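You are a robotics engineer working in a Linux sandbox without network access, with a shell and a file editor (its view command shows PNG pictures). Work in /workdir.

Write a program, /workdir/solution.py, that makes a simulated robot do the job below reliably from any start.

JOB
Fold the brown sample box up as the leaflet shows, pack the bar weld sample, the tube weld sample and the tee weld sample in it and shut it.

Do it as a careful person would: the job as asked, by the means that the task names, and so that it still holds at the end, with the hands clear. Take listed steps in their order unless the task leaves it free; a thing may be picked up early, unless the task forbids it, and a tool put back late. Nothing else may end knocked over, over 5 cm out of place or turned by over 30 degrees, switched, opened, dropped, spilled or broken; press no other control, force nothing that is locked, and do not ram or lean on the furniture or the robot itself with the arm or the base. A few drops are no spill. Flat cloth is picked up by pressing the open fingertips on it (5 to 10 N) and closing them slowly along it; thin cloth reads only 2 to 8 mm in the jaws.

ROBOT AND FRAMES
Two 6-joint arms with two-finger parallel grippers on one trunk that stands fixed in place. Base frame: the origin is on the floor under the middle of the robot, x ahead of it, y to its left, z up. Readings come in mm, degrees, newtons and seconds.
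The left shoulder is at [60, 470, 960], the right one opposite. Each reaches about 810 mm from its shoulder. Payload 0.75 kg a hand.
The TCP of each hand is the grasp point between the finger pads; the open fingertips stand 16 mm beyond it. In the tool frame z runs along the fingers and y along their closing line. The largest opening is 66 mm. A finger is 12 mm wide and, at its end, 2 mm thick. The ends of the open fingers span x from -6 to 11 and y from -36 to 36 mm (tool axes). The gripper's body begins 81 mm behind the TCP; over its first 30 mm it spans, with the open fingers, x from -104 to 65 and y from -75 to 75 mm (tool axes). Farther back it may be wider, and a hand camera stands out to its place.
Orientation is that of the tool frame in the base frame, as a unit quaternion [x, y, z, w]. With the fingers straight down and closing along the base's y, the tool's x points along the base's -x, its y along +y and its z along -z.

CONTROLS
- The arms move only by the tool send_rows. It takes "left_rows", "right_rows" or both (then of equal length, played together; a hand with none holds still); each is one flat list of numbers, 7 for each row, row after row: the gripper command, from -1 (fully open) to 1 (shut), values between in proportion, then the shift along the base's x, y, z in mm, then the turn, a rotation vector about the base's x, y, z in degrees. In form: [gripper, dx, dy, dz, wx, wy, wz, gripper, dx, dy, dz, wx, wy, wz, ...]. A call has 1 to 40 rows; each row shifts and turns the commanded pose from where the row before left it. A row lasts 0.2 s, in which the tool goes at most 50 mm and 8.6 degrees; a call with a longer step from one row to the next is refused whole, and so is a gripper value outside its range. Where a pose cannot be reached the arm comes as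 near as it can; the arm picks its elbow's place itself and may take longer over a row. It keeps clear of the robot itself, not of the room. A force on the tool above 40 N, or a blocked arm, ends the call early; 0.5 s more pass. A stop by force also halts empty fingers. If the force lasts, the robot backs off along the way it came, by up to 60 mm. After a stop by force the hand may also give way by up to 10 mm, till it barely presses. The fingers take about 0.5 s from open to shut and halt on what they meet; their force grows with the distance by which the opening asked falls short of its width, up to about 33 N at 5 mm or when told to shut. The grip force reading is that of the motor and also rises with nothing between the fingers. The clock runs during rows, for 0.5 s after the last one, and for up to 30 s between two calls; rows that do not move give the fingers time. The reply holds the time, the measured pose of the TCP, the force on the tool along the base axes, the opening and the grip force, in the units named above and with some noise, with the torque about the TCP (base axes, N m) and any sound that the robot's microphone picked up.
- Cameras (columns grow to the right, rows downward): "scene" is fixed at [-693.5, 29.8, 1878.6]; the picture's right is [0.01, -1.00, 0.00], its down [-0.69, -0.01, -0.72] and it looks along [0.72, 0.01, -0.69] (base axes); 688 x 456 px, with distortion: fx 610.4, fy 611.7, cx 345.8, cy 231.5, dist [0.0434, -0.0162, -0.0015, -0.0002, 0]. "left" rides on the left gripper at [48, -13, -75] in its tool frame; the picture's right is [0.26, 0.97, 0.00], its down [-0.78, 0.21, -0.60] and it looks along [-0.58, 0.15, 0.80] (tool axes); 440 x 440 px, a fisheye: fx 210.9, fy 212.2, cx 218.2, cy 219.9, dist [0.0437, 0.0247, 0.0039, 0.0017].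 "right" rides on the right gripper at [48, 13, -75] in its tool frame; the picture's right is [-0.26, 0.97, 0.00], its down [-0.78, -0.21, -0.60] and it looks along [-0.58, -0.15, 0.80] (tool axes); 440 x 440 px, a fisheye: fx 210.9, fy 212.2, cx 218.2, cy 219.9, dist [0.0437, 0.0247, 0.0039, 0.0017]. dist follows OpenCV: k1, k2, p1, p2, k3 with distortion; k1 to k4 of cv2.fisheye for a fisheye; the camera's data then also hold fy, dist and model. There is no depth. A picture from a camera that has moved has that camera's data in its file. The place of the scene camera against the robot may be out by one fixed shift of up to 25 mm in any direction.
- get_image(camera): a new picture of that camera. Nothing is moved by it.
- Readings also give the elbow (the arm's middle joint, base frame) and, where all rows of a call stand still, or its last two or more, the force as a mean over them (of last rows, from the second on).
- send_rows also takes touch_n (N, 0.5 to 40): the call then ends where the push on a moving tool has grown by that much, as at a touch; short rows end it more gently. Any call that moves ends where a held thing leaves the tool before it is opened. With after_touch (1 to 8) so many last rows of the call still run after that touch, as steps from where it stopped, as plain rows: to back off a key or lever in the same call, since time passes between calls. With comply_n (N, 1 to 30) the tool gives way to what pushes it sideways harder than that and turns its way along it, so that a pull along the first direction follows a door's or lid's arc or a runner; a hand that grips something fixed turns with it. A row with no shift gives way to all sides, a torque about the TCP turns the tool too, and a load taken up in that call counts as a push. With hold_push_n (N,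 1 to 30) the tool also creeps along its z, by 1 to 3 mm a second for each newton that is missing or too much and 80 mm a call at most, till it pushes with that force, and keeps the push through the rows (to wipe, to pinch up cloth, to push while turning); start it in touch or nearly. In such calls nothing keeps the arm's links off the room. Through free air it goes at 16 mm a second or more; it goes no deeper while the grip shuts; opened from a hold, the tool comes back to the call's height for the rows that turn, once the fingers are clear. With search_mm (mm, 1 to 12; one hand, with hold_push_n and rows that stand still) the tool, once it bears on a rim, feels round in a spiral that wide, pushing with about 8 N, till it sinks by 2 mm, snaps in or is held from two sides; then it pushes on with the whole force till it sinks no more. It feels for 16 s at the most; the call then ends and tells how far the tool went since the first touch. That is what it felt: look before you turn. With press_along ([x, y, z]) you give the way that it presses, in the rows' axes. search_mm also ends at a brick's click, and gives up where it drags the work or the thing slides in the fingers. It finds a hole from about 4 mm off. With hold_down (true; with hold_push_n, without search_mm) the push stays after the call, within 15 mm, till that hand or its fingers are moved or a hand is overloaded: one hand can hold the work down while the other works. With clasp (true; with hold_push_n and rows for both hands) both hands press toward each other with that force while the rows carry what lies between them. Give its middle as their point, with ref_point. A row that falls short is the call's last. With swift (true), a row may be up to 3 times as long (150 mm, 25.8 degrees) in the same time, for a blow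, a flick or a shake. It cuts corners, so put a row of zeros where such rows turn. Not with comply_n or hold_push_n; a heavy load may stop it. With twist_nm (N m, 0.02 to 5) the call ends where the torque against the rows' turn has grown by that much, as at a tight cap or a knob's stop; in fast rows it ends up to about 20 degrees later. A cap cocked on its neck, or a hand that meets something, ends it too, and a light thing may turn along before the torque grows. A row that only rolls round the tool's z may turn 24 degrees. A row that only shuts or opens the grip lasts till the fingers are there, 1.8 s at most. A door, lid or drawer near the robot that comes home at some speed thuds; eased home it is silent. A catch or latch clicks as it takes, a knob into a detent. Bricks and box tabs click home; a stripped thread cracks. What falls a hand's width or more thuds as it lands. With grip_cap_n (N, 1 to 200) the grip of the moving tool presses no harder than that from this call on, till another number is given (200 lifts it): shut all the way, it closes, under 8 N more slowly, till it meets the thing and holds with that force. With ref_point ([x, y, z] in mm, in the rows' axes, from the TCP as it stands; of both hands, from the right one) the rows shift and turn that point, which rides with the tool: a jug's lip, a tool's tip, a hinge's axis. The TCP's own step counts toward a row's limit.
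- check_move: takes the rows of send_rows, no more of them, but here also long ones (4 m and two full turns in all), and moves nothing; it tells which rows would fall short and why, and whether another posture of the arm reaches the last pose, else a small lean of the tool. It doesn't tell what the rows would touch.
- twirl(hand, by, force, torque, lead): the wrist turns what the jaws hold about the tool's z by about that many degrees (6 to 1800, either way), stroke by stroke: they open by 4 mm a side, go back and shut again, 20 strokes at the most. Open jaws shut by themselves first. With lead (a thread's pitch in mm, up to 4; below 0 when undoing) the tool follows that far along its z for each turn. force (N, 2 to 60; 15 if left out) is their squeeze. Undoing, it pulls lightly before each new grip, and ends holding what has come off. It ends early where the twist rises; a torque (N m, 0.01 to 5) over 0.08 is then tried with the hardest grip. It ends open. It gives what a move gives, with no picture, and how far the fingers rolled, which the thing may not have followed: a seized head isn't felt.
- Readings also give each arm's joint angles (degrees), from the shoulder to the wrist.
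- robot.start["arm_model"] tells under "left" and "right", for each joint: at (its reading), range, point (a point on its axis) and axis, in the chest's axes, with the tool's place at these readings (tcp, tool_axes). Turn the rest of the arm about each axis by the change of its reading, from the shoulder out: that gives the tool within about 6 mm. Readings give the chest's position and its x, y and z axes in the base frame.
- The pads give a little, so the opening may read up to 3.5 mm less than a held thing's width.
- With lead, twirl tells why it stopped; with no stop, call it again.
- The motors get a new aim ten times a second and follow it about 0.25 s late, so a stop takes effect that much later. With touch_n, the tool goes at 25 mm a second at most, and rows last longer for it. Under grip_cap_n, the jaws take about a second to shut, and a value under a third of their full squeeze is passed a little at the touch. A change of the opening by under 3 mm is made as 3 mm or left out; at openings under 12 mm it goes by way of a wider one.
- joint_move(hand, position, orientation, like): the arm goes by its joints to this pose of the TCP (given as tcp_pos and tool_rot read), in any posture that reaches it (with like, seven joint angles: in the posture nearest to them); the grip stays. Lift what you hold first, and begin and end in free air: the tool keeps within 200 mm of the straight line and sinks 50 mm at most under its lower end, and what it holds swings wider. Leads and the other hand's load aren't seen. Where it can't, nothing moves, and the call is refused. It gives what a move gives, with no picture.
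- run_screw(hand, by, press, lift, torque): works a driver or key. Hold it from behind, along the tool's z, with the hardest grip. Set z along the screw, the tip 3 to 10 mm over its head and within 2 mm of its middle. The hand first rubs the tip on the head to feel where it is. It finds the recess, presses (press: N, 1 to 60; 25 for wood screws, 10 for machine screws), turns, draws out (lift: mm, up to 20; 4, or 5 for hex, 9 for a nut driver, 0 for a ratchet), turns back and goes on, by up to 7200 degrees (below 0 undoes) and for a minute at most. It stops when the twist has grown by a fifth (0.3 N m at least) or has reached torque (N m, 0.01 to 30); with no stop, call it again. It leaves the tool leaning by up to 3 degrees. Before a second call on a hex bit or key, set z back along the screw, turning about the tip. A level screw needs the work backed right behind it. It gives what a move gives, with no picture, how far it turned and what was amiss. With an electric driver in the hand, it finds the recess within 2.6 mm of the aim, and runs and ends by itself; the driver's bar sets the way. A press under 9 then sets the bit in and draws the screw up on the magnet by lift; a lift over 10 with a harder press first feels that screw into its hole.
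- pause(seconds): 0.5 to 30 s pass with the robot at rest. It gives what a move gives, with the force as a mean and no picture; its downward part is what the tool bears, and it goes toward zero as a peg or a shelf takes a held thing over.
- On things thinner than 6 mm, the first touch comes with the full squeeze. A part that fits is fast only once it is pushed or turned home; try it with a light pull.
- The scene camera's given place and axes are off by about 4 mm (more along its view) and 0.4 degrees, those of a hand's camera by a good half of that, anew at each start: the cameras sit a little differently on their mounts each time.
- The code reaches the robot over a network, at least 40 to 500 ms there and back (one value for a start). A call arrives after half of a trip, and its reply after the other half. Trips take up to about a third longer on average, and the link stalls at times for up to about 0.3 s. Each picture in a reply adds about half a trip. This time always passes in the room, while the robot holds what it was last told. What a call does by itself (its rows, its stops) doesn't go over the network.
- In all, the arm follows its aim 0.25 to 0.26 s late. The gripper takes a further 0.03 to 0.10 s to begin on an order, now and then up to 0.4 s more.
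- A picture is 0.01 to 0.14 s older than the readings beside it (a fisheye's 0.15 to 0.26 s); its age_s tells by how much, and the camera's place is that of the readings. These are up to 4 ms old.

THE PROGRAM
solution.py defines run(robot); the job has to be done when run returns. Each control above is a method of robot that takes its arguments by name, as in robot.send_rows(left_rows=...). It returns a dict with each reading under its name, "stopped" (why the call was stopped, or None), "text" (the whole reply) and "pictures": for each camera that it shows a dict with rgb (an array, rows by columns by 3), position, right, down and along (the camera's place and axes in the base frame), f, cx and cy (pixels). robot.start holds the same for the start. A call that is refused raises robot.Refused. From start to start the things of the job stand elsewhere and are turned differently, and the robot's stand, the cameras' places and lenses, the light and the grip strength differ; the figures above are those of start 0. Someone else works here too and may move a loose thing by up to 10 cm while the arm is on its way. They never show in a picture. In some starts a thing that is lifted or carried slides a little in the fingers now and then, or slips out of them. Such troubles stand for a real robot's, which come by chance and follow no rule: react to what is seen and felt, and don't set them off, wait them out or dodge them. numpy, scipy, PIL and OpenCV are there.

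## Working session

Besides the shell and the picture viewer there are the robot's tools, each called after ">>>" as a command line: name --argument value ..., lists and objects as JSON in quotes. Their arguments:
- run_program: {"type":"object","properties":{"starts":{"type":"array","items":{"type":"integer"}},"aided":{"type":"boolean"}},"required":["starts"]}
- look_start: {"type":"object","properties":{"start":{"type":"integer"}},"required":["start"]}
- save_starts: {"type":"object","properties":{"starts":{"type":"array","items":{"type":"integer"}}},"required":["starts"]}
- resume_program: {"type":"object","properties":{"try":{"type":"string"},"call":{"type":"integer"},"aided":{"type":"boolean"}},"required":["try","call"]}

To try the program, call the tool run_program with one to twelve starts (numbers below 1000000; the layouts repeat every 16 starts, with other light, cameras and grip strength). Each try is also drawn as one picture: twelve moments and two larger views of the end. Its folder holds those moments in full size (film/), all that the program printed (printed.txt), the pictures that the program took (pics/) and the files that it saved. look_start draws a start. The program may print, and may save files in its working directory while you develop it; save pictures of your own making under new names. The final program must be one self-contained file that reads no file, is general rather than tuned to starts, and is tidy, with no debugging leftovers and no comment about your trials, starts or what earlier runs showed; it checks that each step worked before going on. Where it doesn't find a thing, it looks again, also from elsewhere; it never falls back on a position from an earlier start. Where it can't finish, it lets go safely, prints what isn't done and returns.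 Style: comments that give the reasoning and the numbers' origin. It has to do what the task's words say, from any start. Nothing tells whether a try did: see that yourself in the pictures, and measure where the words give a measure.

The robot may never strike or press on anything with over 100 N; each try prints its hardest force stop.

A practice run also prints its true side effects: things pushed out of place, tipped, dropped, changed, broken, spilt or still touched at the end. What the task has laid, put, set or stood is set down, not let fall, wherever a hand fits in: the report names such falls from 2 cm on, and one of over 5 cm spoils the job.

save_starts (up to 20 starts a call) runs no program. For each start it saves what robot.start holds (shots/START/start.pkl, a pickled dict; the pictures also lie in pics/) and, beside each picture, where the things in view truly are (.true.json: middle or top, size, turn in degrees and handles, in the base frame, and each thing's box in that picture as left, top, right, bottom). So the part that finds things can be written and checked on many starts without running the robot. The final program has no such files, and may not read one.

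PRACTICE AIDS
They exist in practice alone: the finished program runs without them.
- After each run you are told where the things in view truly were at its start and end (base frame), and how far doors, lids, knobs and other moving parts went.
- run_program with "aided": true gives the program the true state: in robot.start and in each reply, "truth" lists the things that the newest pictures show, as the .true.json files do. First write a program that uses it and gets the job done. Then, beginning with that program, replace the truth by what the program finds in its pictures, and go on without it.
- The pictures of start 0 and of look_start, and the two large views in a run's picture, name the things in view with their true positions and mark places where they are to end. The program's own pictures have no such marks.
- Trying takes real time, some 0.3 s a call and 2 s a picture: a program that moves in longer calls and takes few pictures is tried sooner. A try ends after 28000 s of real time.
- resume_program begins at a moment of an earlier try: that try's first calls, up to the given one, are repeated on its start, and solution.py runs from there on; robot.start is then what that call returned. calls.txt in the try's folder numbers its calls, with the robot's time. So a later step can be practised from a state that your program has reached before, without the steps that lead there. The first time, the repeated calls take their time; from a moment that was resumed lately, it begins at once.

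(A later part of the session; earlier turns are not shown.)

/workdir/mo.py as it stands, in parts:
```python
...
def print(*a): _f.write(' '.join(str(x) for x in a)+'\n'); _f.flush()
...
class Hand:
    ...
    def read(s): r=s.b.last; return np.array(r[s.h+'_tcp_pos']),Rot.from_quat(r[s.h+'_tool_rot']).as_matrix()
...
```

>>> run_program --starts '[122,117,120,125,127,128,129,130,131,132,134,135]'

```text
start 122: the program ran to its end; ended at 1242 s after 617 calls; force stops 0; side effects: none; picture: runs/083_start122/film.png
truly, at the start (base frame, mm): brown sample box middle [433.0, 253.0, 741.0], turned 26.0 degrees; bar weld sample middle [548.0, 21.0, 748.0], turned -129.0 degrees; brown sample box inside top [432.0, 254.0, 743.0], turned 26.0 degrees; tube weld sample middle [452.0, -31.0, 750.0], turned -51.0 degrees; tee weld sample middle [618.0, 71.0, 750.0], turned 143.0 degrees; brown sample box left front ear middle [377.0, 105.0, 741.0], turned to -0.0 degrees (shut 90.0, open 0.0); brown sample box back wall middle [386.0, 348.0, 741.0], turned to -0.0 degrees (shut 90.0, open 0.0); brown sample box right back ear middle [490.0, 398.0, 742.0], turned to 0.0 degrees (shut 90.0, open 0.0); brown sample box lid middle [342.0, 438.0, 741.0], turned to 0.0 degrees (shut 90.0, open 0.0); brown sample box right lid wing middle [435.0, 487.0, 741.0], turned to 0.0 degrees (shut 90.0, open 0.0); brown sample box right side middle [537.0, 304.0, 741.0], turned to -0.0 degrees (shut 90.0, open 0.0); brown sample box inner wall middle [504.0, 109.0, 741.0], turned to -0.0 degrees (shut 90.0, open 0.0); brown sample box wall top middle [492.0, 133.0, 741.0], turned to -0.0 degrees (shut 90.0, open 0.0); brown sample box left back ear middle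 [283.0, 296.0, 741.0], turned to 0.0 degrees (shut 90.0, open 0.0); brown sample box front wall middle [480.0, 158.0, 741.0], turned to -0.0 degrees (shut 90.0, open 0.0); leaflet middle [696.0, 388.0, 873.0], turned -37.0 degrees
truly, at the end (base frame, mm): brown sample box back wall middle [339.0, 230.0, 766.0], turned to 87.4 degrees (shut 90.0, open 0.0)
truly, parts that move: brown sample box left front ear turns from 90 (shut) to 0 (open) degrees: -0 at the start, -19.6 to 148.1 on the way, 89.6 at the end; brown sample box back wall turns from 90 (shut) to 0 (open) degrees: -0 at the start, -1.6 to 87.4 on the way, 87.4 at the end; brown sample box right back ear turns from 90 (shut) to 0 (open) degrees: 0 at the start, -16.3 to 148.1 on the way, 89.4 at the end; brown sample box lid turns from 90 (shut) to 0 (open) degrees: 0 at the start, -0.8 to 93.4 on the way, 93.4 at the end; brown sample box right lid wing turns from 90 (shut) to 0 (open) degrees: 0 at the start, 0 to 156.2 on the way, 89.8 at the end; brown sample box right side turns from 90 (shut) to 0 (open) degrees: -0 at the start, -0 to 143.5 on the way, 89.6 at the end; brown sample box inner wall turns from 90 (shut) to 0 (open) degrees: -0 at the start, -1.2 to 146.6 on the way, 88.4 at the end; brown sample box wall top turns from 90 (shut) to 0 (open) degrees: -0 at the start, -0.5 to 92.9 on the way, 90.7 at the end
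The box is folded, packed and shut.

start 117: the program ran to its end; ended at 1248 s after 556 calls; force stops 0; side effects: none; picture: runs/083_start117/film.png
truly, at the start (base frame, mm): brown sample box middle [324.0, 59.0, 741.0], turned -24.0 degrees; bar weld sample middle [313.0, -291.0, 748.0], turned -168.0 degrees; brown sample box inside top [325.0, 60.0, 743.0], turned -24.0 degrees; tube weld sample middle [298.0, -203.0, 750.0], turned 168.0 degrees; tee weld sample middle [554.0, -235.0, 750.0], turned 178.0 degrees; brown sample box right side middle [430.0, 12.0, 741.0], turned to 0.0 degrees (shut 90.0, open 0.0); brown sample box front wall middle [281.0, -38.0, 741.0], turned to -0.0 degrees (shut 90.0, open 0.0); brown sample box back wall middle [367.0, 155.0, 741.0], turned to -0.0 degrees (shut 90.0, open 0.0); brown sample box right back ear middle [472.0, 108.0, 741.0], turned to 0.0 degrees (shut 90.0, open 0.0); brown sample box wall top middle [270.0, -63.0, 741.0], turned to -0.0 degrees (shut 90.0, open 0.0); brown sample box right front ear middle [386.0, -87.0, 741.0], turned to -0.0 degrees (shut 90.0, open 0.0); brown sample box left side middle [218.0, 106.0, 741.0], turned to 0.0 degrees (shut 90.0, open 0.0); brown sample box inner wall middle [259.0, -88.0, 741.0], turned to 0.0 degrees (shut 90.0, open 0.0); brown sample box left back ear middle [261.0, 202.0, 741.0], turned to 0.0 degrees (shut 90.0, open 0.0); brown sample box left front ear middle [175.0, 7.0, 741.0], turned to -0.0 degrees (shut 90.0, open 0.0); brown sample box lid middle [408.0, 247.0, 741.0], turned to 0.0 degrees (shut 90.0, open 0.0)
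truly, at the end (base frame, mm): brown sample box middle [396.0, 93.0, 741.0], turned -16.0 degrees; brown sample box inside top [396.0, 94.0, 743.0], turned -16.0 degrees
truly, parts that move: brown sample box right side turns from 90 (shut) to 0 (open) degrees: 0 at the start, 0 to 147.2 on the way, 89.6 at the end; brown sample box front wall turns from 90 (shut) to 0 (open) degrees: -0 at the start, -1.4 to 90.6 on the way, 89.4 at the end; brown sample box back wall turns from 90 (shut) to 0 (open) degrees: -0 at the start, -1.2 to 87.4 on the way, 87.4 at the end; brown sample box right back ear turns from 90 (shut) to 0 (open) degrees: 0 at the start, -25.9 to 146.8 on the way, 89.4 at the end; brown sample box wall top turns from 90 (shut) to 0 (open) degrees: -0 at the start, -0.4 to 92.8 on the way, 91 at the end; brown sample box right front ear turns from 90 (shut) to 0 (open) degrees: -0 at the start, -25.5 to 139.6 on the way, 89.6 at the end; brown sample box left side turns from 90 (shut) to 0 (open) degrees: 0 at the start, 0 to 145 on the way, 89.6 at the end; brown sample box inner wall turns from 90 (shut) to 0 (open) degrees: 0 at the start, 0 to 145.5 on the way, 88.2 at the end
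The box is folded, packed and shut.

start 120: the program ran to its end; ended at 1060 s after 536 calls; force stops 0; side effects: none; picture: runs/083_start120/film.png
truly, at the start (base frame, mm): brown sample box middle [462.0, 73.0, 741.0], turned -11.0 degrees; bar weld sample middle [601.0, -328.0, 748.0], turned 69.0 degrees; brown sample box inside top [463.0, 75.0, 743.0], turned -11.0 degrees; tube weld sample middle [398.0, -207.0, 750.0], turned 180.0 degrees; tee weld sample middle [522.0, -233.0, 750.0], turned -79.0 degrees; brown sample box left side middle [349.0, 96.0, 741.0], turned to 0.0 degrees (shut 90.0, open 0.0); brown sample box left front ear middle [328.0, -9.0, 741.0], turned to -0.0 degrees (shut 90.0, open 0.0); brown sample box inner wall middle [431.0, -83.0, 741.0], turned to 0.0 degrees (shut 90.0, open 0.0); brown sample box wall top middle [436.0, -57.0, 741.0], turned to -0.0 degrees (shut 90.0, open 0.0); brown sample box left back ear middle [370.0, 199.0, 741.0], turned to 0.0 degrees (shut 90.0, open 0.0); brown sample box front wall middle [441.0, -30.0, 741.0], turned to -0.0 degrees (shut 90.0, open 0.0); brown sample box back wall middle [483.0, 177.0, 741.0], turned to -0.0 degrees (shut 90.0, open 0.0); brown sample box right front ear middle [554.0, -55.0, 741.0], turned to -0.0 degrees (shut 90.0, open 0.0); brown sample box left lid wing middle [401.0, 300.0, 741.0], turned to 0.0 degrees (shut 90.0, open 0.0); brown sample box right side middle [576.0, 50.0, 741.0], turned to 0.0 degrees (shut 90.0, open 0.0); brown sample box lid middle [503.0, 276.0, 741.0], turned to 0.0 degrees (shut 90.0, open 0.0)
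truly, at the end (base frame, mm): brown sample box middle [369.0, 101.0, 741.0], turned -17.0 degrees; brown sample box inside top [370.0, 103.0, 743.0], turned -17.0 degrees
truly, parts that move: brown sample box left side turns from 90 (shut) to 0 (open) degrees: 0 at the start, 0 to 146.4 on the way, 89.6 at the end; brown sample box left front ear turns from 90 (shut) to 0 (open) degrees: -0 at the start, -22.4 to 148.5 on the way, 89.6 at the end; brown sample box inner wall turns from 90 (shut) to 0 (open) degrees: 0 at the start, 0 to 150.9 on the way, 89.6 at the end; brown sample box wall top turns from 90 (shut) to 0 (open) degrees: -0 at the start, -0.5 to 91.2 on the way, 89.6 at the end; brown sample box left back ear turns from 90 (shut) to 0 (open) degrees: 0 at the start, -22.7 to 148 on the way, 89.4 at the end; brown sample box front wall turns from 90 (shut) to 0 (open) degrees: -0 at the start, -0.5 to 90.6 on the way, 89.4 at the end; brown sample box back wall turns from 90 (shut) to 0 (open) degrees: -0 at the start, -1.5 to 87.4 on the way, 87.4 at the end; brown sample box right front ear turns from 90 (shut) to 0 (open) degrees: -0 at the start, -18.1 to 139.7 on the way, 89.6 at the end
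The box is folded, packed and shut.

start 125: the program ran to its end; ended at 1168 s after 596 calls; force stops 0; side effects: none; picture: runs/083_start125/film.png
truly, at the start (base frame, mm): brown sample box middle [397.0, -6.0, 741.0], turned -5.0 degrees; bar weld sample middle [304.0, -328.0, 748.0], turned 88.0 degrees; brown sample box inside top [397.0, -5.0, 743.0], turned -5.0 degrees; tube weld sample middle [341.0, -233.0, 750.0], turned 131.0 degrees; tee weld sample middle [527.0, -316.0, 750.0], turned -174.0 degrees; brown sample box left side middle [282.0, 4.0, 741.0], turned to 0.0 degrees (shut 90.0, open 0.0); brown sample box back wall middle [406.0, 99.0, 741.0], turned to -0.0 degrees (shut 90.0, open 0.0); brown sample box left back ear middle [291.0, 108.0, 741.0], turned to 0.0 degrees (shut 90.0, open 0.0); brown sample box front wall middle [388.0, -112.0, 741.0], turned to -0.0 degrees (shut 90.0, open 0.0); brown sample box left front ear middle [273.0, -104.0, 741.0], turned to -0.0 degrees (shut 90.0, open 0.0); brown sample box wall top middle [386.0, -139.0, 741.0], turned to -0.0 degrees (shut 90.0, open 0.0); brown sample box right side middle [512.0, -16.0, 741.0], turned to 0.0 degrees (shut 90.0, open 0.0); brown sample box right back ear middle [521.0, 89.0, 741.0], turned to 0.0 degrees (shut 90.0, open 0.0); brown sample box lid middle [414.0, 199.0, 741.0], turned to 0.0 degrees (shut 90.0, open 0.0); brown sample box inner wall middle [384.0, -166.0, 741.0], turned to 0.0 degrees (shut 90.0, open 0.0); brown sample box left lid wing middle [310.0, 211.0, 741.0], turned to 0.0 degrees (shut 90.0, open 0.0)
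truly, at the end (base frame, mm): 
truly, parts that move: brown sample box left side turns from 90 (shut) to 0 (open) degrees: 0 at the start, 0 to 146.4 on the way, 89.8 at the end; brown sample box back wall turns from 90 (shut) to 0 (open) degrees: -0 at the start, -2 to 87.4 on the way, 87.4 at the end; brown sample box left back ear turns from 90 (shut) to 0 (open) degrees: 0 at the start, -23.5 to 147.7 on the way, 89.4 at the end; brown sample box front wall turns from 90 (shut) to 0 (open) degrees: -0 at the start, -1.8 to 90.7 on the way, 89.4 at the end; brown sample box left front ear turns from 90 (shut) to 0 (open) degrees: -0 at the start, -23.2 to 147.4 on the way, 89.6 at the end; brown sample box wall top turns from 90 (shut) to 0 (open) degrees: -0 at the start, -0.5 to 93.9 on the way, 91.8 at the end; brown sample box right side turns from 90 (shut) to 0 (open) degrees: 0 at the start, 0 to 145.5 on the way, 89.6 at the end; brown sample box right back ear turns from 90 (shut) to 0 (open) degrees: 0 at the start, -20.9 to 148 on the way, 89.4 at the end
To pack the three weld samples: the sample is not where it was seen; looking again.
To pack the three weld samples: the sample is not where it was seen; looking again.
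The box is folded, packed and shut.

start 127: the program ran to its end; ended at 1630 s after 712 calls; force stops 1, the hardest at 40 N; side effects: none; picture: runs/083_start127/film.png
truly, at the start (base frame, mm): brown sample box middle [436.0, 19.0, 741.0], turned 22.0 degrees; bar weld sample middle [365.0, -335.0, 748.0], turned -7.0 degrees; brown sample box inside top [436.0, 21.0, 743.0], turned 22.0 degrees; tube weld sample middle [495.0, -231.0, 750.0], turned -89.0 degrees; tee weld sample middle [558.0, -277.0, 750.0], turned -66.0 degrees; brown sample box left back ear middle [290.0, 74.0, 741.0], turned to 0.0 degrees (shut 90.0, open 0.0); brown sample box back wall middle [397.0, 117.0, 741.0], turned to -0.0 degrees (shut 90.0, open 0.0); brown sample box left side middle [329.0, -24.0, 741.0], turned to 0.0 degrees (shut 90.0, open 0.0); brown sample box left lid wing middle [261.0, 174.0, 741.0], turned to 0.0 degrees (shut 90.0, open 0.0); brown sample box lid middle [360.0, 211.0, 741.0], turned to 0.0 degrees (shut 90.0, open 0.0); brown sample box inner wall middle [496.0, -129.0, 741.0], turned to 0.0 degrees (shut 90.0, open 0.0); brown sample box right back ear middle [505.0, 160.0, 741.0], turned to 0.0 degrees (shut 90.0, open 0.0); brown sample box left front ear middle [369.0, -123.0, 741.0], turned to -0.0 degrees (shut 90.0, open 0.0); brown sample box front wall middle [476.0, -79.0, 741.0], turned to -0.0 degrees (shut 90.0, open 0.0); brown sample box right side middle [544.0, 62.0, 741.0], turned to 0.0 degrees (shut 90.0, open 0.0); brown sample box wall top middle [486.0, -104.0, 741.0], turned to -0.0 degrees (shut 90.0, open 0.0)
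truly, at the end (base frame, mm): brown sample box inside top [355.0, 85.0, 743.0], turned -15.0 degrees
truly, parts that move: brown sample box left back ear turns from 90 (shut) to 0 (open) degrees: 0 at the start, -23.6 to 148 on the way, 89.4 at the end; brown sample box back wall turns from 90 (shut) to 0 (open) degrees: -0 at the start, -3.3 to 87.4 on the way, 87.4 at the end; brown sample box left side turns from 90 (shut) to 0 (open) degrees: 0 at the start, 0 to 146.5 on the way, 89.7 at the end; brown sample box left lid wing turns from 90 (shut) to 0 (open) degrees: 0 at the start, 0 to 161.2 on the way, 90.1 at the end; brown sample box lid turns from 90 (shut) to 0 (open) degrees: 0 at the start, -1.4 to 92.6 on the way, 92.6 at the end; brown sample box inner wall turns from 90 (shut) to 0 (open) degrees: 0 at the start, 0 to 141.9 on the way, 87.6 at the end; brown sample box right back ear turns from 90 (shut) to 0 (open) degrees: 0 at the start, -18.7 to 147.9 on the way, 89.4 at the end; brown sample box left front ear turns from 90 (shut) to 0 (open) degrees: -0 at the start, -23.3 to 148 on the way, 89.6 at the end
To roll the inner wall over and latch it: stopped in row 2 (right hand): the force on the tool passed its limit at 40 N (the readings are from after the stop); the commanded pose is now the measured one; looking again.
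To roll the inner wall over and latch it: the walls did not come together; looking again.
To roll the inner wall over and latch it: the walls did not come together; looking again.
To roll the inner wall over and latch it: the walls did not come together; looking again.
The box is folded, packed and shut.

start 128: the program ran to its end; ended at 1313 s after 617 calls; force stops 0; side effects: none; picture: runs/083_start128/film.png
truly, at the start (base frame, mm): brown sample box middle [283.0, 299.0, 741.0], turned -118.0 degrees; bar weld sample middle [558.0, 15.0, 748.0], turned 141.0 degrees; brown sample box inside top [284.0, 298.0, 743.0], turned -118.0 degrees; tube weld sample middle [570.0, -138.0, 750.0], turned -153.0 degrees; tee weld sample middle [372.0, 21.0, 750.0], turned -37.0 degrees; brown sample box left back ear middle [430.0, 352.0, 741.0], turned to 0.0 degrees (shut 90.0, open 0.0); brown sample box back wall middle [376.0, 250.0, 741.0], turned to -0.0 degrees (shut 90.0, open 0.0); brown sample box left side middle [337.0, 401.0, 741.0], turned to 0.0 degrees (shut 90.0, open 0.0); brown sample box left lid wing middle [517.0, 294.0, 741.0], turned to 0.0 degrees (shut 90.0, open 0.0); leaflet middle [623.0, 422.0, 873.0], turned -36.0 degrees; brown sample box lid middle [465.0, 202.0, 741.0], turned to 0.0 degrees (shut 90.0, open 0.0); brown sample box right back ear middle [322.0, 148.0, 741.0], turned to 0.0 degrees (shut 90.0, open 0.0); brown sample box left front ear middle [242.0, 452.0, 741.0], turned to -0.0 degrees (shut 90.0, open 0.0); brown sample box right lid wing middle [418.0, 108.0, 741.0], turned to 0.0 degrees (shut 90.0, open 0.0); brown sample box lid flap middle [550.0, 157.0, 741.0], turned to 0.0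 degrees (shut 90.0, open 0.0); brown sample box front wall middle [189.0, 349.0, 741.0], turned to -0.0 degrees (shut 90.0, open 0.0)
truly, at the end (base frame, mm): brown sample box inside top [367.0, 54.0, 743.0], turned -24.0 degrees; leaflet middle [623.0, 422.0, 873.0], turned -36.0 degrees
truly, parts that move: brown sample box left back ear turns from 90 (shut) to 0 (open) degrees: 0 at the start, -27.1 to 147.9 on the way, 89.4 at the end; brown sample box back wall turns from 90 (shut) to 0 (open) degrees: -0 at the start, -1.5 to 87.4 on the way, 87.4 at the end; brown sample box left side turns from 90 (shut) to 0 (open) degrees: 0 at the start, 0 to 147.8 on the way, 89.5 at the end; brown sample box left lid wing turns from 90 (shut) to 0 (open) degrees: 0 at the start, 0 to 158.6 on the way, 89.8 at the end; brown sample box lid turns from 90 (shut) to 0 (open) degrees: 0 at the start, -1.1 to 92.9 on the way, 92.9 at the end; brown sample box right back ear turns from 90 (shut) to 0 (open) degrees: 0 at the start, -19.8 to 146 on the way, 89.4 at the end; brown sample box left front ear turns from 90 (shut) to 0 (open) degrees: -0 at the start, -26.8 to 147.8 on the way, 89.6 at the end; brown sample box right lid wing turns from 90 (shut) to 0 (open) degrees: 0 at the start, 0 to 157.7 on the way, 89.9 at the end
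The box is folded, packed and shut.

start 129: the program ran to its end; ended at 1184 s after 580 calls; force stops 0; side effects: none; picture: runs/083_start129/film.png
truly, at the start (base frame, mm): brown sample box middle [388.0, 59.0, 741.0], turned 1.0 degrees; bar weld sample middle [589.0, -182.0, 748.0], turned -49.0 degrees; brown sample box inside top [388.0, 60.0, 743.0], turned 1.0 degrees; tube weld sample middle [497.0, -300.0, 750.0], turned -108.0 degrees; tee weld sample middle [334.0, -276.0, 750.0], turned -48.0 degrees; brown sample box left side middle [272.0, 57.0, 741.0], turned to 0.0 degrees (shut 90.0, open 0.0); brown sample box front wall middle [390.0, -47.0, 741.0], turned to -0.0 degrees (shut 90.0, open 0.0); brown sample box back wall middle [386.0, 164.0, 741.0], turned to -0.0 degrees (shut 90.0, open 0.0); brown sample box left front ear middle [274.0, -51.0, 741.0], turned to -0.0 degrees (shut 90.0, open 0.0); brown sample box left back ear middle [271.0, 162.0, 741.0], turned to 0.0 degrees (shut 90.0, open 0.0); brown sample box wall top middle [390.0, -75.0, 741.0], turned to -0.0 degrees (shut 90.0, open 0.0); brown sample box right side middle [504.0, 60.0, 741.0], turned to 0.0 degrees (shut 90.0, open 0.0); brown sample box inner wall middle [390.0, -101.0, 741.0], turned to 0.0 degrees (shut 90.0, open 0.0); brown sample box right front ear middle [505.0, -47.0, 741.0], turned to -0.0 degrees (shut 90.0, open 0.0); brown sample box right back ear middle [502.0, 166.0, 741.0], turned to 0.0 degrees (shut 90.0, open 0.0); brown sample box lid middle [385.0, 265.0, 741.0], turned to 0.0 degrees (shut 90.0, open 0.0)
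truly, at the end (base frame, mm): brown sample box inside top [351.0, 91.0, 743.0], turned -23.0 degrees
truly, parts that move: brown sample box left side turns from 90 (shut) to 0 (open) degrees: 0 at the start, 0 to 147.8 on the way, 89.6 at the end; brown sample box front wall turns from 90 (shut) to 0 (open) degrees: -0 at the start, -1.7 to 90.6 on the way, 89.4 at the end; brown sample box back wall turns from 90 (shut) to 0 (open) degrees: -0 at the start, -2 to 87.8 on the way, 87.8 at the end; brown sample box left front ear turns from 90 (shut) to 0 (open) degrees: -0 at the start, -27.2 to 148.2 on the way, 89.6 at the end; brown sample box left back ear turns from 90 (shut) to 0 (open) degrees: 0 at the start, -27.6 to 147.9 on the way, 89.4 at the end; brown sample box wall top turns from 90 (shut) to 0 (open) degrees: -0 at the start, -0.5 to 91 on the way, 89.3 at the end; brown sample box right side turns from 90 (shut) to 0 (open) degrees: 0 at the start, 0 to 144.3 on the way, 89.6 at the end; brown sample box inner wall turns from 90 (shut) to 0 (open) degrees: 0 at the start, 0 to 141.9 on the way, 89.9 at the end
To pack the three weld samples: the sample is not where it was seen; looking again.
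The box is folded, packed and shut.

start 130: the program ran to its end; ended at 1147 s after 584 calls; force stops 1, the hardest at 40 N; side effects: none; picture: runs/083_start130/film.png
truly, at the start (base frame, mm): brown sample box middle [468.0, 6.0, 741.0], turned -8.0 degrees; bar weld sample middle [605.0, -251.0, 748.0], turned 0.0 degrees; brown sample box inside top [468.0, 8.0, 743.0], turned -8.0 degrees; tube weld sample middle [627.0, -157.0, 750.0], turned -109.0 degrees; tee weld sample middle [462.0, -240.0, 750.0], turned -28.0 degrees; brown sample box left side middle [353.0, 22.0, 741.0], turned to 0.0 degrees (shut 90.0, open 0.0); brown sample box left back ear middle [368.0, 126.0, 741.0], turned to 0.0 degrees (shut 90.0, open 0.0); brown sample box left front ear middle [339.0, -85.0, 741.0], turned to -0.0 degrees (shut 90.0, open 0.0); brown sample box inner wall middle [447.0, -152.0, 741.0], turned to 0.0 degrees (shut 90.0, open 0.0); brown sample box left lid wing middle [391.0, 228.0, 741.0], turned to 0.0 degrees (shut 90.0, open 0.0); brown sample box wall top middle [450.0, -126.0, 741.0], turned to -0.0 degrees (shut 90.0, open 0.0); brown sample box back wall middle [482.0, 111.0, 741.0], turned to -0.0 degrees (shut 90.0, open 0.0); brown sample box front wall middle [454.0, -98.0, 741.0], turned to -0.0 degrees (shut 90.0, open 0.0); brown sample box lid middle [495.0, 211.0, 741.0], turned to 0.0 degrees (shut 90.0, open 0.0); brown sample box right front ear middle [568.0, -115.0, 741.0], turned to -0.0 degrees (shut 90.0, open 0.0); brown sample box right side middle [583.0, -9.0, 741.0], turned to 0.0 degrees (shut 90.0, open 0.0)
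truly, at the end (base frame, mm): brown sample box inside top [388.0, 105.0, 743.0], turned -13.0 degrees
truly, parts that move: brown sample box left side turns from 90 (shut) to 0 (open) degrees: 0 at the start, 0 to 144.4 on the way, 89.6 at the end; brown sample box left back ear turns from 90 (shut) to 0 (open) degrees: 0 at the start, -18.4 to 148 on the way, 89.4 at the end; brown sample box left front ear turns from 90 (shut) to 0 (open) degrees: -0 at the start, -18 to 147.6 on the way, 89.6 at the end; brown sample box inner wall turns from 90 (shut) to 0 (open) degrees: 0 at the start, 0 to 155.2 on the way, 90.3 at the end; brown sample box left lid wing turns from 90 (shut) to 0 (open) degrees: 0 at the start, 0 to 156.2 on the way, 89.2 at the end; brown sample box wall top turns from 90 (shut) to 0 (open) degrees: -0 at the start, -1.2 to 90.4 on the way, 88.8 at the end; brown sample box back wall turns from 90 (shut) to 0 (open) degrees: -0 at the start, -1.9 to 87.4 on the way, 87.4 at the end; brown sample box front wall turns from 90 (shut) to 0 (open) degrees: -0 at the start, -2.2 to 90.6 on the way, 89.4 at the end
To roll the inner wall over and latch it: stopped in row 16 (left hand): the force on the tool passed its limit at 40 N (the readings are from after the stop); the commanded pose is now the measured one; looking again.
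The box is folded, packed and shut.

start 131: the program ran to its end; ended at 1063 s after 534 calls; force stops 0; side effects: none; picture: runs/083_start131/film.png
truly, at the start (base frame, mm): brown sample box middle [321.0, 294.0, 741.0], turned 45.0 degrees; bar weld sample middle [582.0, 143.0, 748.0], turned 106.0 degrees; brown sample box inside top [320.0, 296.0, 743.0], turned 45.0 degrees; tube weld sample middle [545.0, 249.0, 750.0], turned 34.0 degrees; tee weld sample middle [452.0, -155.0, 750.0], turned -48.0 degrees; brown sample box left front ear middle [315.0, 137.0, 741.0], turned to -0.0 degrees (shut 90.0, open 0.0); leaflet middle [606.0, 468.0, 873.0], turned -55.0 degrees; brown sample box left side middle [239.0, 213.0, 741.0], turned to 0.0 degrees (shut 90.0, open 0.0); brown sample box right side middle [403.0, 376.0, 741.0], turned to 0.0 degrees (shut 90.0, open 0.0); brown sample box inner wall middle [434.0, 181.0, 741.0], turned to 0.0 degrees (shut 90.0, open 0.0); brown sample box wall top middle [415.0, 200.0, 741.0], turned to -0.0 degrees (shut 90.0, open 0.0); brown sample box right back ear middle [329.0, 451.0, 741.0], turned to 0.0 degrees (shut 90.0, open 0.0); brown sample box front wall middle [396.0, 220.0, 741.0], turned to -0.0 degrees (shut 90.0, open 0.0); brown sample box right front ear middle [479.0, 300.0, 741.0], turned to -0.0 degrees (shut 90.0, open 0.0); brown sample box back wall middle [246.0, 369.0, 741.0], turned to -0.0 degrees (shut 90.0, open 0.0); brown sample box right lid wing middle [248.0, 517.0, 741.0], turned to 0.0 degrees (shut 90.0, open 0.0)
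truly, at the end (base frame, mm): brown sample box inside top [352.0, 72.0, 743.0], turned -4.0 degrees; leaflet middle [606.0, 468.0, 873.0], turned -55.0 degrees
truly, parts that move: brown sample box left front ear turns from 90 (shut) to 0 (open) degrees: -0 at the start, -18.2 to 146.5 on the way, 89.6 at the end; brown sample box left side turns from 90 (shut) to 0 (open) degrees: 0 at the start, 0 to 144.5 on the way, 89.5 at the end; brown sample box right side turns from 90 (shut) to 0 (open) degrees: 0 at the start, 0 to 145.7 on the way, 89.5 at the end; brown sample box inner wall turns from 90 (shut) to 0 (open) degrees: 0 at the start, 0 to 148.1 on the way, 89.6 at the end; brown sample box wall top turns from 90 (shut) to 0 (open) degrees: -0 at the start, -0.5 to 91.2 on the way, 89.5 at the end; brown sample box right back ear turns from 90 (shut) to 0 (open) degrees: 0 at the start, -21.4 to 147.3 on the way, 89.4 at the end; brown sample box front wall turns from 90 (shut) to 0 (open) degrees: -0 at the start, -2.2 to 90.7 on the way, 89.4 at the end; brown sample box right front ear turns from 90 (shut) to 0 (open) degrees: -0 at the start, -21.1 to 147.6 on the way, 89.6 at the end
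The box is folded, packed and shut.

start 132: the program ran to its end; ended at 1200 s after 546 calls; force stops 0; side effects: none; picture: runs/083_start132/film.png
truly, at the start (base frame, mm): brown sample box middle [380.0, 249.0, 741.0], turned 71.0 degrees; bar weld sample middle [409.0, -130.0, 748.0], turned 116.0 degrees; brown sample box inside top [378.0, 250.0, 743.0], turned 71.0 degrees; tube weld sample middle [552.0, -6.0, 750.0], turned -60.0 degrees; tee weld sample middle [602.0, -158.0, 750.0], turned -4.0 degrees; brown sample box left side middle [343.0, 140.0, 741.0], turned to 0.0 degrees (shut 90.0, open 0.0); brown sample box left back ear middle [243.0, 174.0, 741.0], turned to 0.0 degrees (shut 90.0, open 0.0); brown sample box left front ear middle [444.0, 105.0, 741.0], turned to -0.0 degrees (shut 90.0, open 0.0); brown sample box back wall middle [280.0, 284.0, 741.0], turned to -0.0 degrees (shut 90.0, open 0.0); brown sample box front wall middle [480.0, 215.0, 741.0], turned to -0.0 degrees (shut 90.0, open 0.0); brown sample box left lid wing middle [148.0, 217.0, 741.0], turned to 0.0 degrees (shut 90.0, open 0.0); brown sample box wall top middle [506.0, 206.0, 741.0], turned to -0.0 degrees (shut 90.0, open 0.0); brown sample box lid middle [185.0, 316.0, 741.0], turned to 0.0 degrees (shut 90.0, open 0.0); brown sample box right side middle [417.0, 359.0, 741.0], turned to 0.0 degrees (shut 90.0, open 0.0); brown sample box inner wall middle [531.0, 198.0, 741.0], turned to 0.0 degrees (shut 90.0, open 0.0); brown sample box right back ear middle [318.0, 393.0, 741.0], turned to 0.0 degrees (shut 90.0, open 0.0)
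truly, at the end (base frame, mm): brown sample box back wall middle [366.0, 212.0, 766.0], turned to 87.3 degrees (shut 90.0, open 0.0)
truly, parts that move: brown sample box left side turns from 90 (shut) to 0 (open) degrees: 0 at the start, 0 to 144.3 on the way, 89.6 at the end; brown sample box left back ear turns from 90 (shut) to 0 (open) degrees: 0 at the start, -18.2 to 148.1 on the way, 89.4 at the end; brown sample box left front ear turns from 90 (shut) to 0 (open) degrees: -0 at the start, -17.9 to 147.8 on the way, 89.6 at the end; brown sample box back wall turns from 90 (shut) to 0 (open) degrees: -0 at the start, -1.7 to 87.3 on the way, 87.3 at the end; brown sample box front wall turns from 90 (shut) to 0 (open) degrees: -0 at the start, -1.2 to 90.6 on the way, 89.4 at the end; brown sample box left lid wing turns from 90 (shut) to 0 (open) degrees: 0 at the start, 0 to 158.5 on the way, 89.4 at the end; brown sample box wall top turns from 90 (shut) to 0 (open) degrees: -0 at the start, -0.3 to 91.1 on the way, 89.5 at the end; brown sample box lid turns from 90 (shut) to 0 (open) degrees: 0 at the start, -0.7 to 92.3 on the way, 92.3 at the end
To pack the three weld samples: the sample is not where it was seen; looking again.
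The box is folded, packed and shut.

start 134: the program ran to its end; ended at 1320 s after 619 calls; force stops 2, the hardest at 51 N; side effects: none; picture: runs/083_start134/film.png
truly, at the start (base frame, mm): brown sample box middle [352.0, 190.0, 741.0], turned 49.0 degrees; bar weld sample middle [613.0, -79.0, 748.0], turned -22.0 degrees; brown sample box inside top [350.0, 191.0, 743.0], turned 49.0 degrees; tube weld sample middle [525.0, -29.0, 750.0], turned 65.0 degrees; tee weld sample middle [419.0, -110.0, 750.0], turned -42.0 degrees; brown sample box right side middle [428.0, 277.0, 741.0], turned to 0.0 degrees (shut 90.0, open 0.0); brown sample box front wall middle [431.0, 120.0, 741.0], turned to -0.0 degrees (shut 90.0, open 0.0); brown sample box back wall middle [272.0, 260.0, 741.0], turned to -0.0 degrees (shut 90.0, open 0.0); brown sample box wall top middle [452.0, 102.0, 741.0], turned to -0.0 degrees (shut 90.0, open 0.0); brown sample box left side middle [275.0, 103.0, 741.0], turned to 0.0 degrees (shut 90.0, open 0.0); brown sample box right front ear middle [509.0, 206.0, 741.0], turned to -0.0 degrees (shut 90.0, open 0.0); brown sample box right back ear middle [349.0, 346.0, 741.0], turned to 0.0 degrees (shut 90.0, open 0.0); brown sample box inner wall middle [472.0, 85.0, 741.0], turned to 0.0 degrees (shut 90.0, open 0.0); brown sample box left front ear middle [356.0, 32.0, 741.0], turned to -0.0 degrees (shut 90.0, open 0.0); brown sample box left back ear middle [196.0, 173.0, 741.0], turned to 0.0 degrees (shut 90.0, open 0.0); brown sample box lid middle [197.0, 326.0, 741.0], turned to 0.0 degrees (shut 90.0, open 0.0)
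truly, at the end (base frame, mm): brown sample box back wall middle [357.0, 197.0, 766.0], turned to 87.3 degrees (shut 90.0, open 0.0)
truly, parts that move: brown sample box right side turns from 90 (shut) to 0 (open) degrees: 0 at the start, 0 to 145.8 on the way, 89.8 at the end; brown sample box front wall turns from 90 (shut) to 0 (open) degrees: -0 at the start, -2 to 90.6 on the way, 89.4 at the end; brown sample box back wall turns from 90 (shut) to 0 (open) degrees: -0 at the start, -2.7 to 87.3 on the way, 87.3 at the end; brown sample box wall top turns from 90 (shut) to 0 (open) degrees: -0 at the start, -0.8 to 94.4 on the way, 92.8 at the end; brown sample box left side turns from 90 (shut) to 0 (open) degrees: 0 at the start, 0 to 143.9 on the way, 89.7 at the end; brown sample box right front ear turns from 90 (shut) to 0 (open) degrees: -0 at the start, -21.1 to 147.7 on the way, 89.6 at the end; brown sample box right back ear turns from 90 (shut) to 0 (open) degrees: 0 at the start, -21.4 to 148 on the way, 89.4 at the end; brown sample box inner wall turns from 90 (shut) to 0 (open) degrees: 0 at the start, 0 to 150.1 on the way, 86.4 at the end
To turn in the left front ear: stopped in row 3 (left hand): the force on the tool passed its limit at 40 N (the readings are from after the stop); the commanded pose is now the measured one; looking again.
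To roll the inner wall over and latch it: stopped in row 16 (left hand): the force on the tool passed its limit at 51 N (the readings are from after the stop); the commanded pose is now the measured one; looking again.
The box is folded, packed and shut.

start 135: the program ran to its end; ended at 1138 s after 535 calls; force stops 0; side effects: none; picture: runs/083_start135/film.png
truly, at the start (base frame, mm): brown sample box middle [474.0, 31.0, 741.0], turned 12.0 degrees; bar weld sample middle [509.0, -228.0, 748.0], turned 30.0 degrees; brown sample box inside top [474.0, 33.0, 743.0], turned 12.0 degrees; tube weld sample middle [392.0, -260.0, 750.0], turned 177.0 degrees; tee weld sample middle [554.0, -343.0, 750.0], turned -90.0 degrees; brown sample box left back ear middle [339.0, 110.0, 741.0], turned to 0.0 degrees (shut 90.0, open 0.0); brown sample box left side middle [361.0, 7.0, 741.0], turned to 0.0 degrees (shut 90.0, open 0.0); brown sample box back wall middle [452.0, 134.0, 741.0], turned to -0.0 degrees (shut 90.0, open 0.0); brown sample box left lid wing middle [328.0, 214.0, 741.0], turned to 0.0 degrees (shut 90.0, open 0.0); brown sample box lid middle [431.0, 233.0, 741.0], turned to 0.0 degrees (shut 90.0, open 0.0); brown sample box left front ear middle [383.0, -98.0, 741.0], turned to -0.0 degrees (shut 90.0, open 0.0); brown sample box front wall middle [496.0, -73.0, 741.0], turned to -0.0 degrees (shut 90.0, open 0.0); brown sample box inner wall middle [507.0, -126.0, 741.0], turned to 0.0 degrees (shut 90.0, open 0.0); brown sample box right back ear middle [565.0, 158.0, 741.0], turned to 0.0 degrees (shut 90.0, open 0.0); brown sample box wall top middle [502.0, -99.0, 741.0], turned to -0.0 degrees (shut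 90.0, open 0.0); brown sample box right side middle [587.0, 55.0, 741.0], turned to 0.0 degrees (shut 90.0, open 0.0)
truly, at the end (base frame, mm): brown sample box middle [390.0, 93.0, 741.0], turned -16.0 degrees; brown sample box inside top [391.0, 94.0, 743.0], turned -16.0 degrees
truly, parts that move: brown sample box left back ear turns from 90 (shut) to 0 (open) degrees: 0 at the start, -22.2 to 147.2 on the way, 89.4 at the end; brown sample box left side turns from 90 (shut) to 0 (open) degrees: 0 at the start, 0 to 146 on the way, 89.6 at the end; brown sample box back wall turns from 90 (shut) to 0 (open) degrees: -0 at the start, -1.4 to 87.6 on the way, 87.6 at the end; brown sample box left lid wing turns from 90 (shut) to 0 (open) degrees: 0 at the start, 0 to 159.7 on the way, 90 at the end; brown sample box lid turns from 90 (shut) to 0 (open) degrees: 0 at the start, -1.1 to 94.5 on the way, 94.5 at the end; brown sample box left front ear turns from 90 (shut) to 0 (open) degrees: -0 at the start, -21.9 to 147 on the way, 89.6 at the end; brown sample box front wall turns from 90 (shut) to 0 (open) degrees: -0 at the start, -3.3 to 90.6 on the way, 89.4 at the end; brown sample box inner wall turns from 90 (shut) to 0 (open) degrees: 0 at the start, 0 to 150.3 on the way, 90.6 at the end
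To turn in the right front ear: the sample is not where it was seen; looking again.
The box is folded, packed and shut.
```

```bash
cd /workdir && cat ends.py && python ends.py 083; ls runs/083_start122 runs/083_start122/film
```

```text
"""ends.py RUN [starts]: for each start, the tray before shutting, the last own picture, the last film frame."""
import sys,glob,os,re,numpy as np
from PIL import Image,ImageDraw
runs=sorted(glob.glob(f'runs/{sys.argv[1]}_start*'),key=lambda r:int(r.split('start')[1]))
if len(sys.argv)>2: runs=[r for r in runs if r.split('start')[1] in sys.argv[2:]]
W=330; sheet=Image.new('RGB',(W*3*2,W*((len(runs)+1)//2)))
for k,r in enumerate(runs):
    pics=sorted(glob.glob(r+'/pics/*.png'),key=lambda f:int(os.path.basename(f).split('_')[0]))
    num=[int(os.path.basename(f).split('_')[0]) for f in pics]
    gaps=[i for i in range(len(num)-1) if num[i+1]-num[i]>14]
    before=pics[gaps[-1]]
    film=Image.open(sorted(glob.glob(r+'/film/*'))[-1]).convert('RGB')
    ims=[Image.open(before).crop((70,20,370,320)),Image.open(pics[-1]).crop((70,20,370,320)),film.crop((130,20,510,400))]
    for j,im in enumerate(ims):
        im=im.convert('RGB').resize((W,W),Image.LANCZOS); ImageDraw.Draw(im).text((4,4),r.split('start')[1],fill='yellow')
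        sheet.paste(im,((k%2)*3*W+j*W,(k//2)*W))
sheet.save('v/a.png')
runs/083_start122:
calls.txt
film
film.png
pics
printed.txt
solution.py

runs/083_start122/film:
00_0s.png
01_37s.png
02_95s.png
03_136s.png
04_197s.png
05_284s.png
06_443s.png
07_617s.png
08_761s.png
09_891s.png
10_1103s.png
11_1242s.png
```

View /workdir/v/a.png

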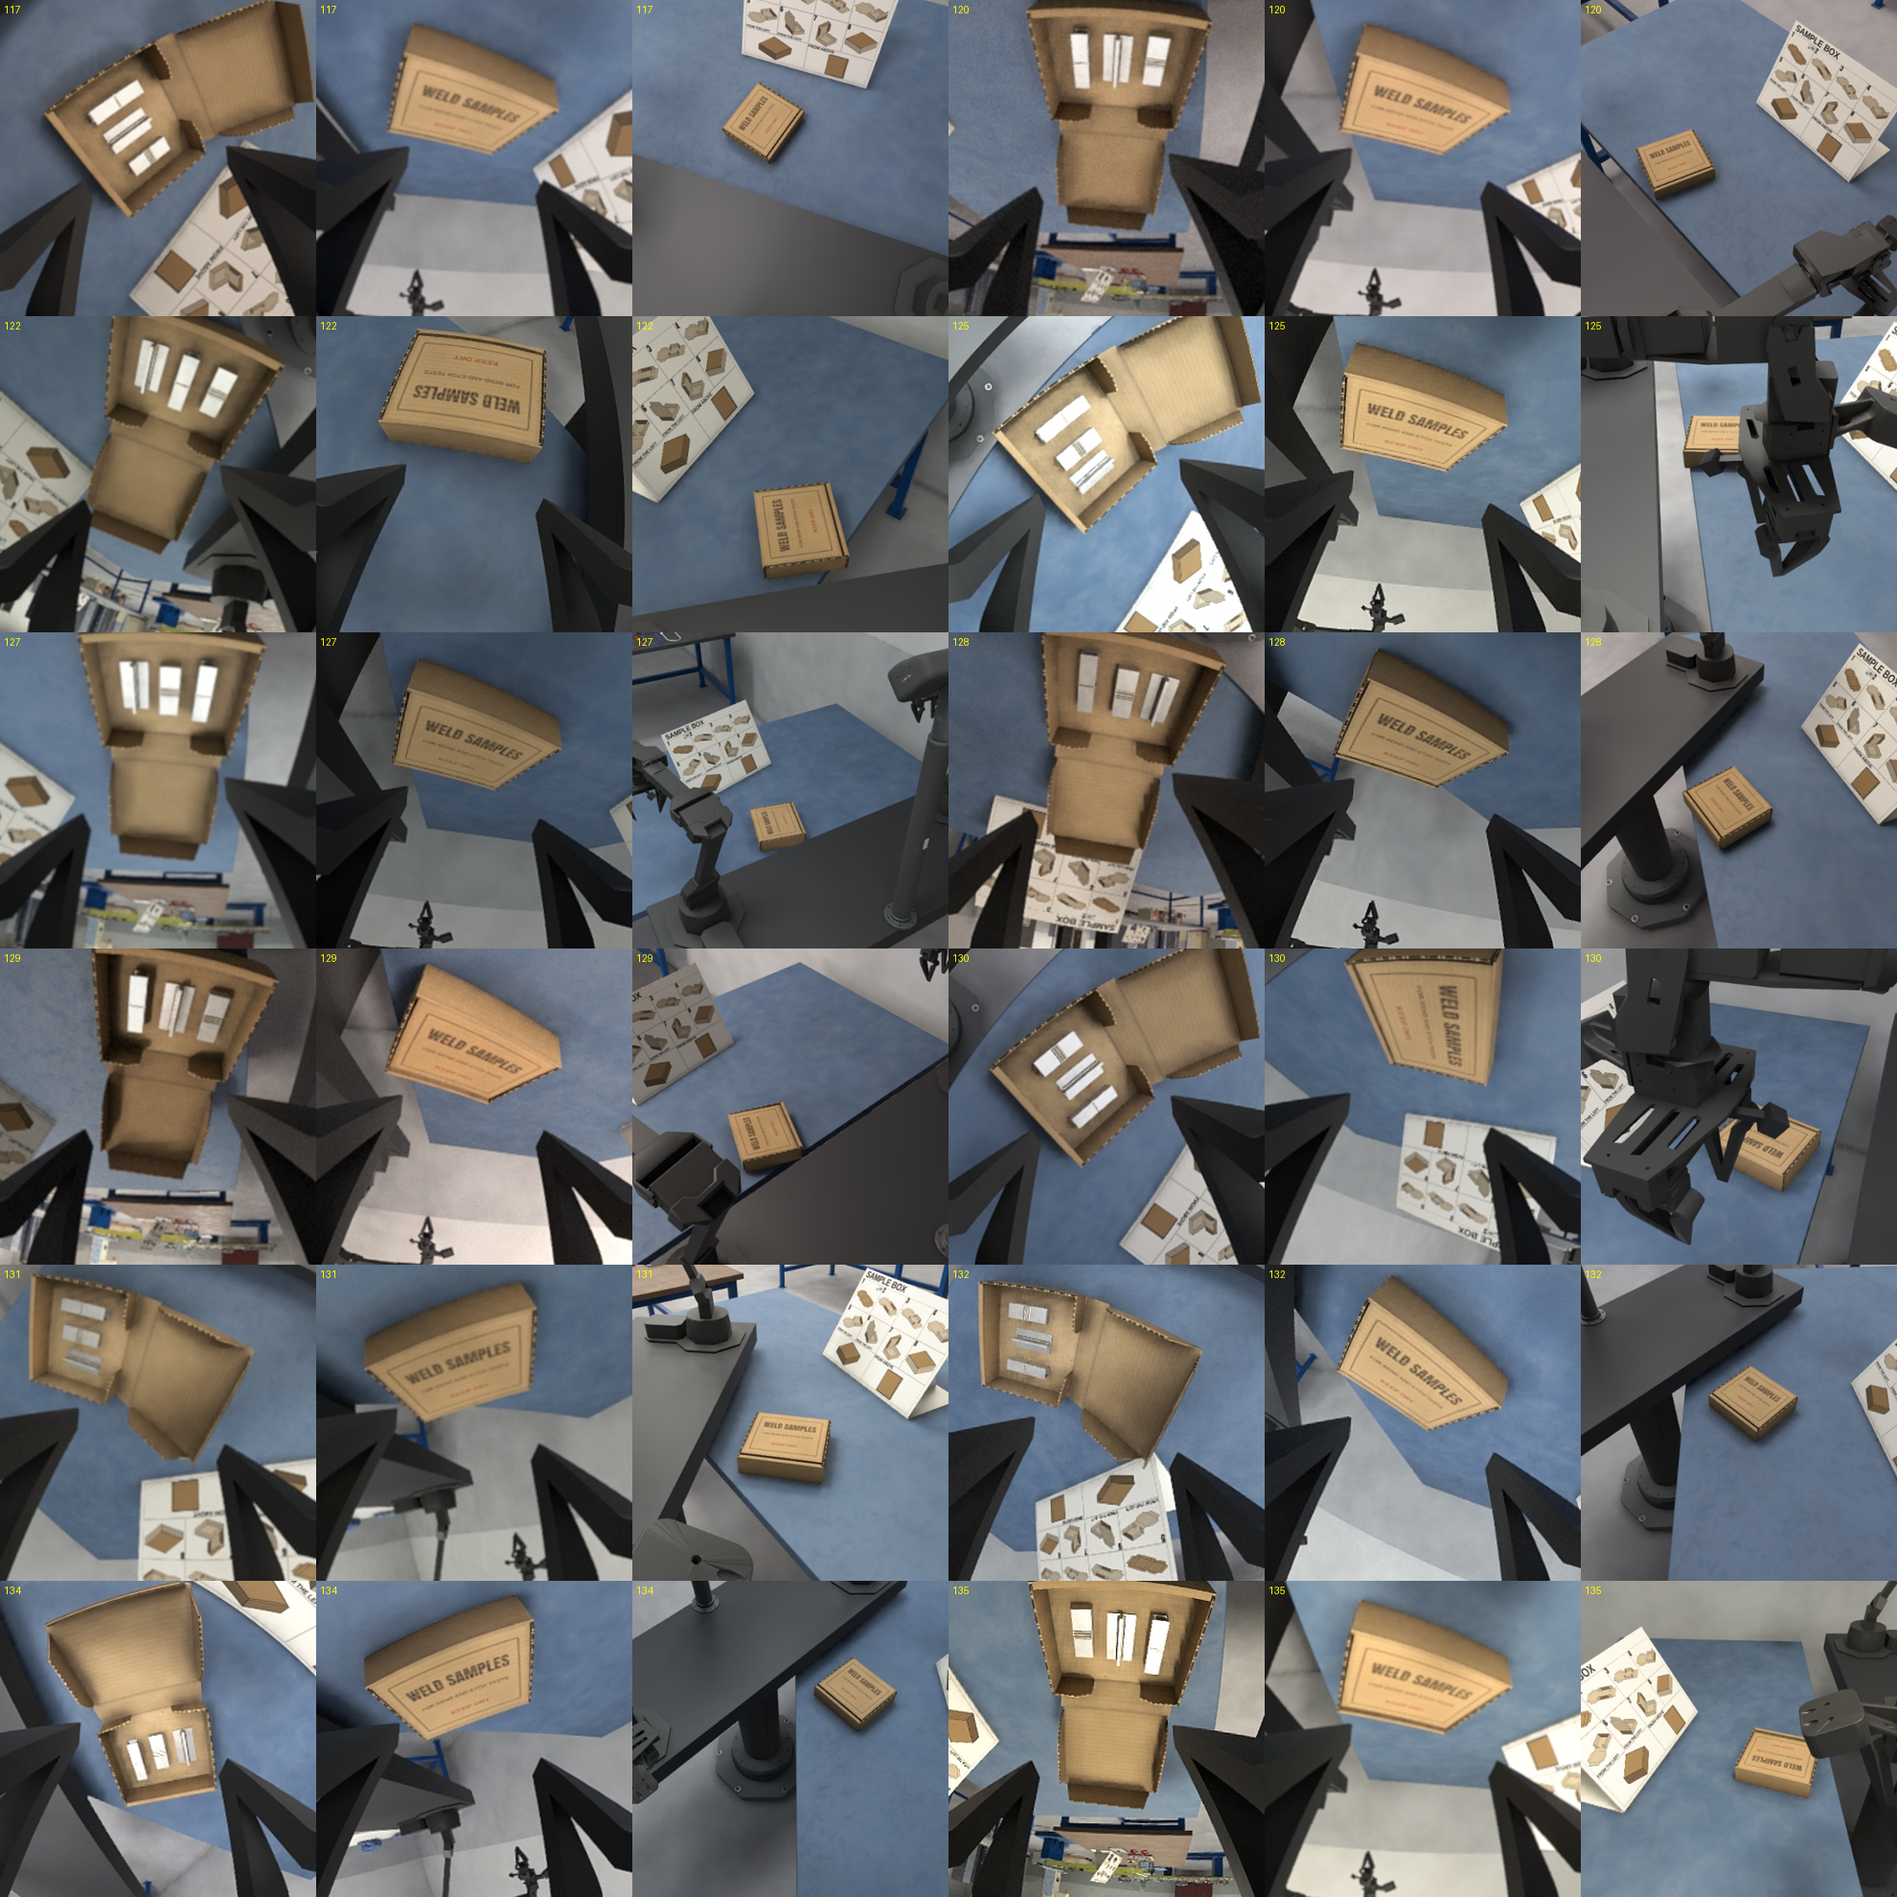

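```bash
cd /workdir && cmp solution.py runs/083_start135/solution.py && echo same; grep -n -i -E "start [0-9]|trial|tried|earlier run|practice|debug|truth|todo|xxx|pickle|imwrite|\.save\(|open\(|np\.load|sleep|measured in|in runs|was seen to" solution.py; echo ---; grep -n "print(" solution.py; echo ---; awk 'length>120' solution.py | wc -l; sed -n 1,40p solution.py; python - <<'E'
import ast,re
src=open('/workdir/solution.py').read()
t=ast.parse(src)
names=[]
for n in ast.walk(t):
    if isinstance(n,(ast.FunctionDef,ast.ClassDef)): names.append(n.name)
for n in t.body:
    if isinstance(n,ast.Assign):
        for x in n.targets:
            names+= [m.id for m in ast.walk(x) if isinstance(m,ast.Name)]
print([n for n in set(names) if len(re.findall(r'\b'+re.escape(n)+r'\b',src))<2])
for m in ['itertools','re','namedtuple','contextmanager','cached_property','cv2','ndimage','cKDTree','Rotation']:
    print(m,len(re.findall(r'\b'+m+r'\b',src)),end='; ')
E
```

```text
same
29:    """A step did not go as planned; it may be tried again."""
380:# Panels of the flat blank, measured in pictures of it: name, parent, a point of
737:        trials = []
742:            trials.append((score.max(), angle, score.argmax()))
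743:        _, angle, best = max(trials)
754:        trial, scores = state.copy(), []
756:            trial[SLOT[name]] = angle
757:            scores.append(view.score(shape_of(trial)) - abs(angle - state[SLOT[name]]) / 15)
825:        trials = []
829:            trials.append((score, *state[PLACE]))
830:        self.mean[PLACE] = max(trials)[1:]
851:        trials = []
861:            # The blank is nearly alike at both ends, so the other way round is tried too.
865:                trials.append((self.fit(views[index], {}, 40)[0], index, match[1:]))
866:        _, index, self.mean[PLACE] = max(trials)
1442:    trials = np.array(list(itertools.product(
1444:    half, skew, roll, pitch = trials.T
1455:        cost = abs(trials) @ (0, 0.35, 0.5, 0.1) - np.minimum(margin, 20) + crowded
2415:        tried = self.viewpoints[arm.side] = self.viewpoints[arm.side][-2:] * afresh
2420:            view = self.glance(arm, tried, (55, 150), anywhere=attempt > 0)
2421:            tried.append(arm.aim)
---
2241:                print("A sample is not where it was set down; looking for it.")
2362:                    print(f"While backing off: {setback}.")
2403:            print(f"On the way to a viewpoint: {setback}.")
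2571:            print(f"To {step.title}: {setback}; looking again.")
2592:            print("The box is folded, packed and shut.")
2594:            print(f"Stopped: {trouble}. Not done: {'; '.join(step.title for step in self.steps)}.")
2600:                print(f"The {arm.side} hand is not parked: {setback}.")
---
3
"""Fold the mailer box, pack the three weld samples in it and shut it.

The hand cameras follow a hinged model of the blank; the same fit calibrates
the arms.  Before every step the program looks, checks that a hand can do the
step where the box lies, and slides the box elsewhere if none can.  Folded card
springs back, so each crease is bent well past the angle that it has to keep.

Units are mm, degrees, newtons and seconds.  The box frame has its origin on
the bench under the middle of the box floor, y toward the lid and z up.
"""
import itertools
import re
from collections import namedtuple
from contextlib import contextmanager
from functools import cached_property

import cv2
import numpy as np
from scipy import ndimage
from scipy.spatial import cKDTree
from scipy.spatial.transform import Rotation

X, Y, Z = np.eye(3)
NO_FORCE = np.zeros(3)
SIDES = ("left", "right")


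class Setback(Exception):
    """A step did not go as planned; it may be tried again."""


class OutOfReach(Exception):
    """The box cannot be brought to where a step can be done."""


class GiveUp(Exception):
    """The job cannot be finished."""


# ---------------------------------------------------------------- geometry
[]
itertools 5; re 3; namedtuple 5; contextmanager 3; cached_property 2; cv2 26; ndimage 12; cKDTree 2; Rotation 4; 
```

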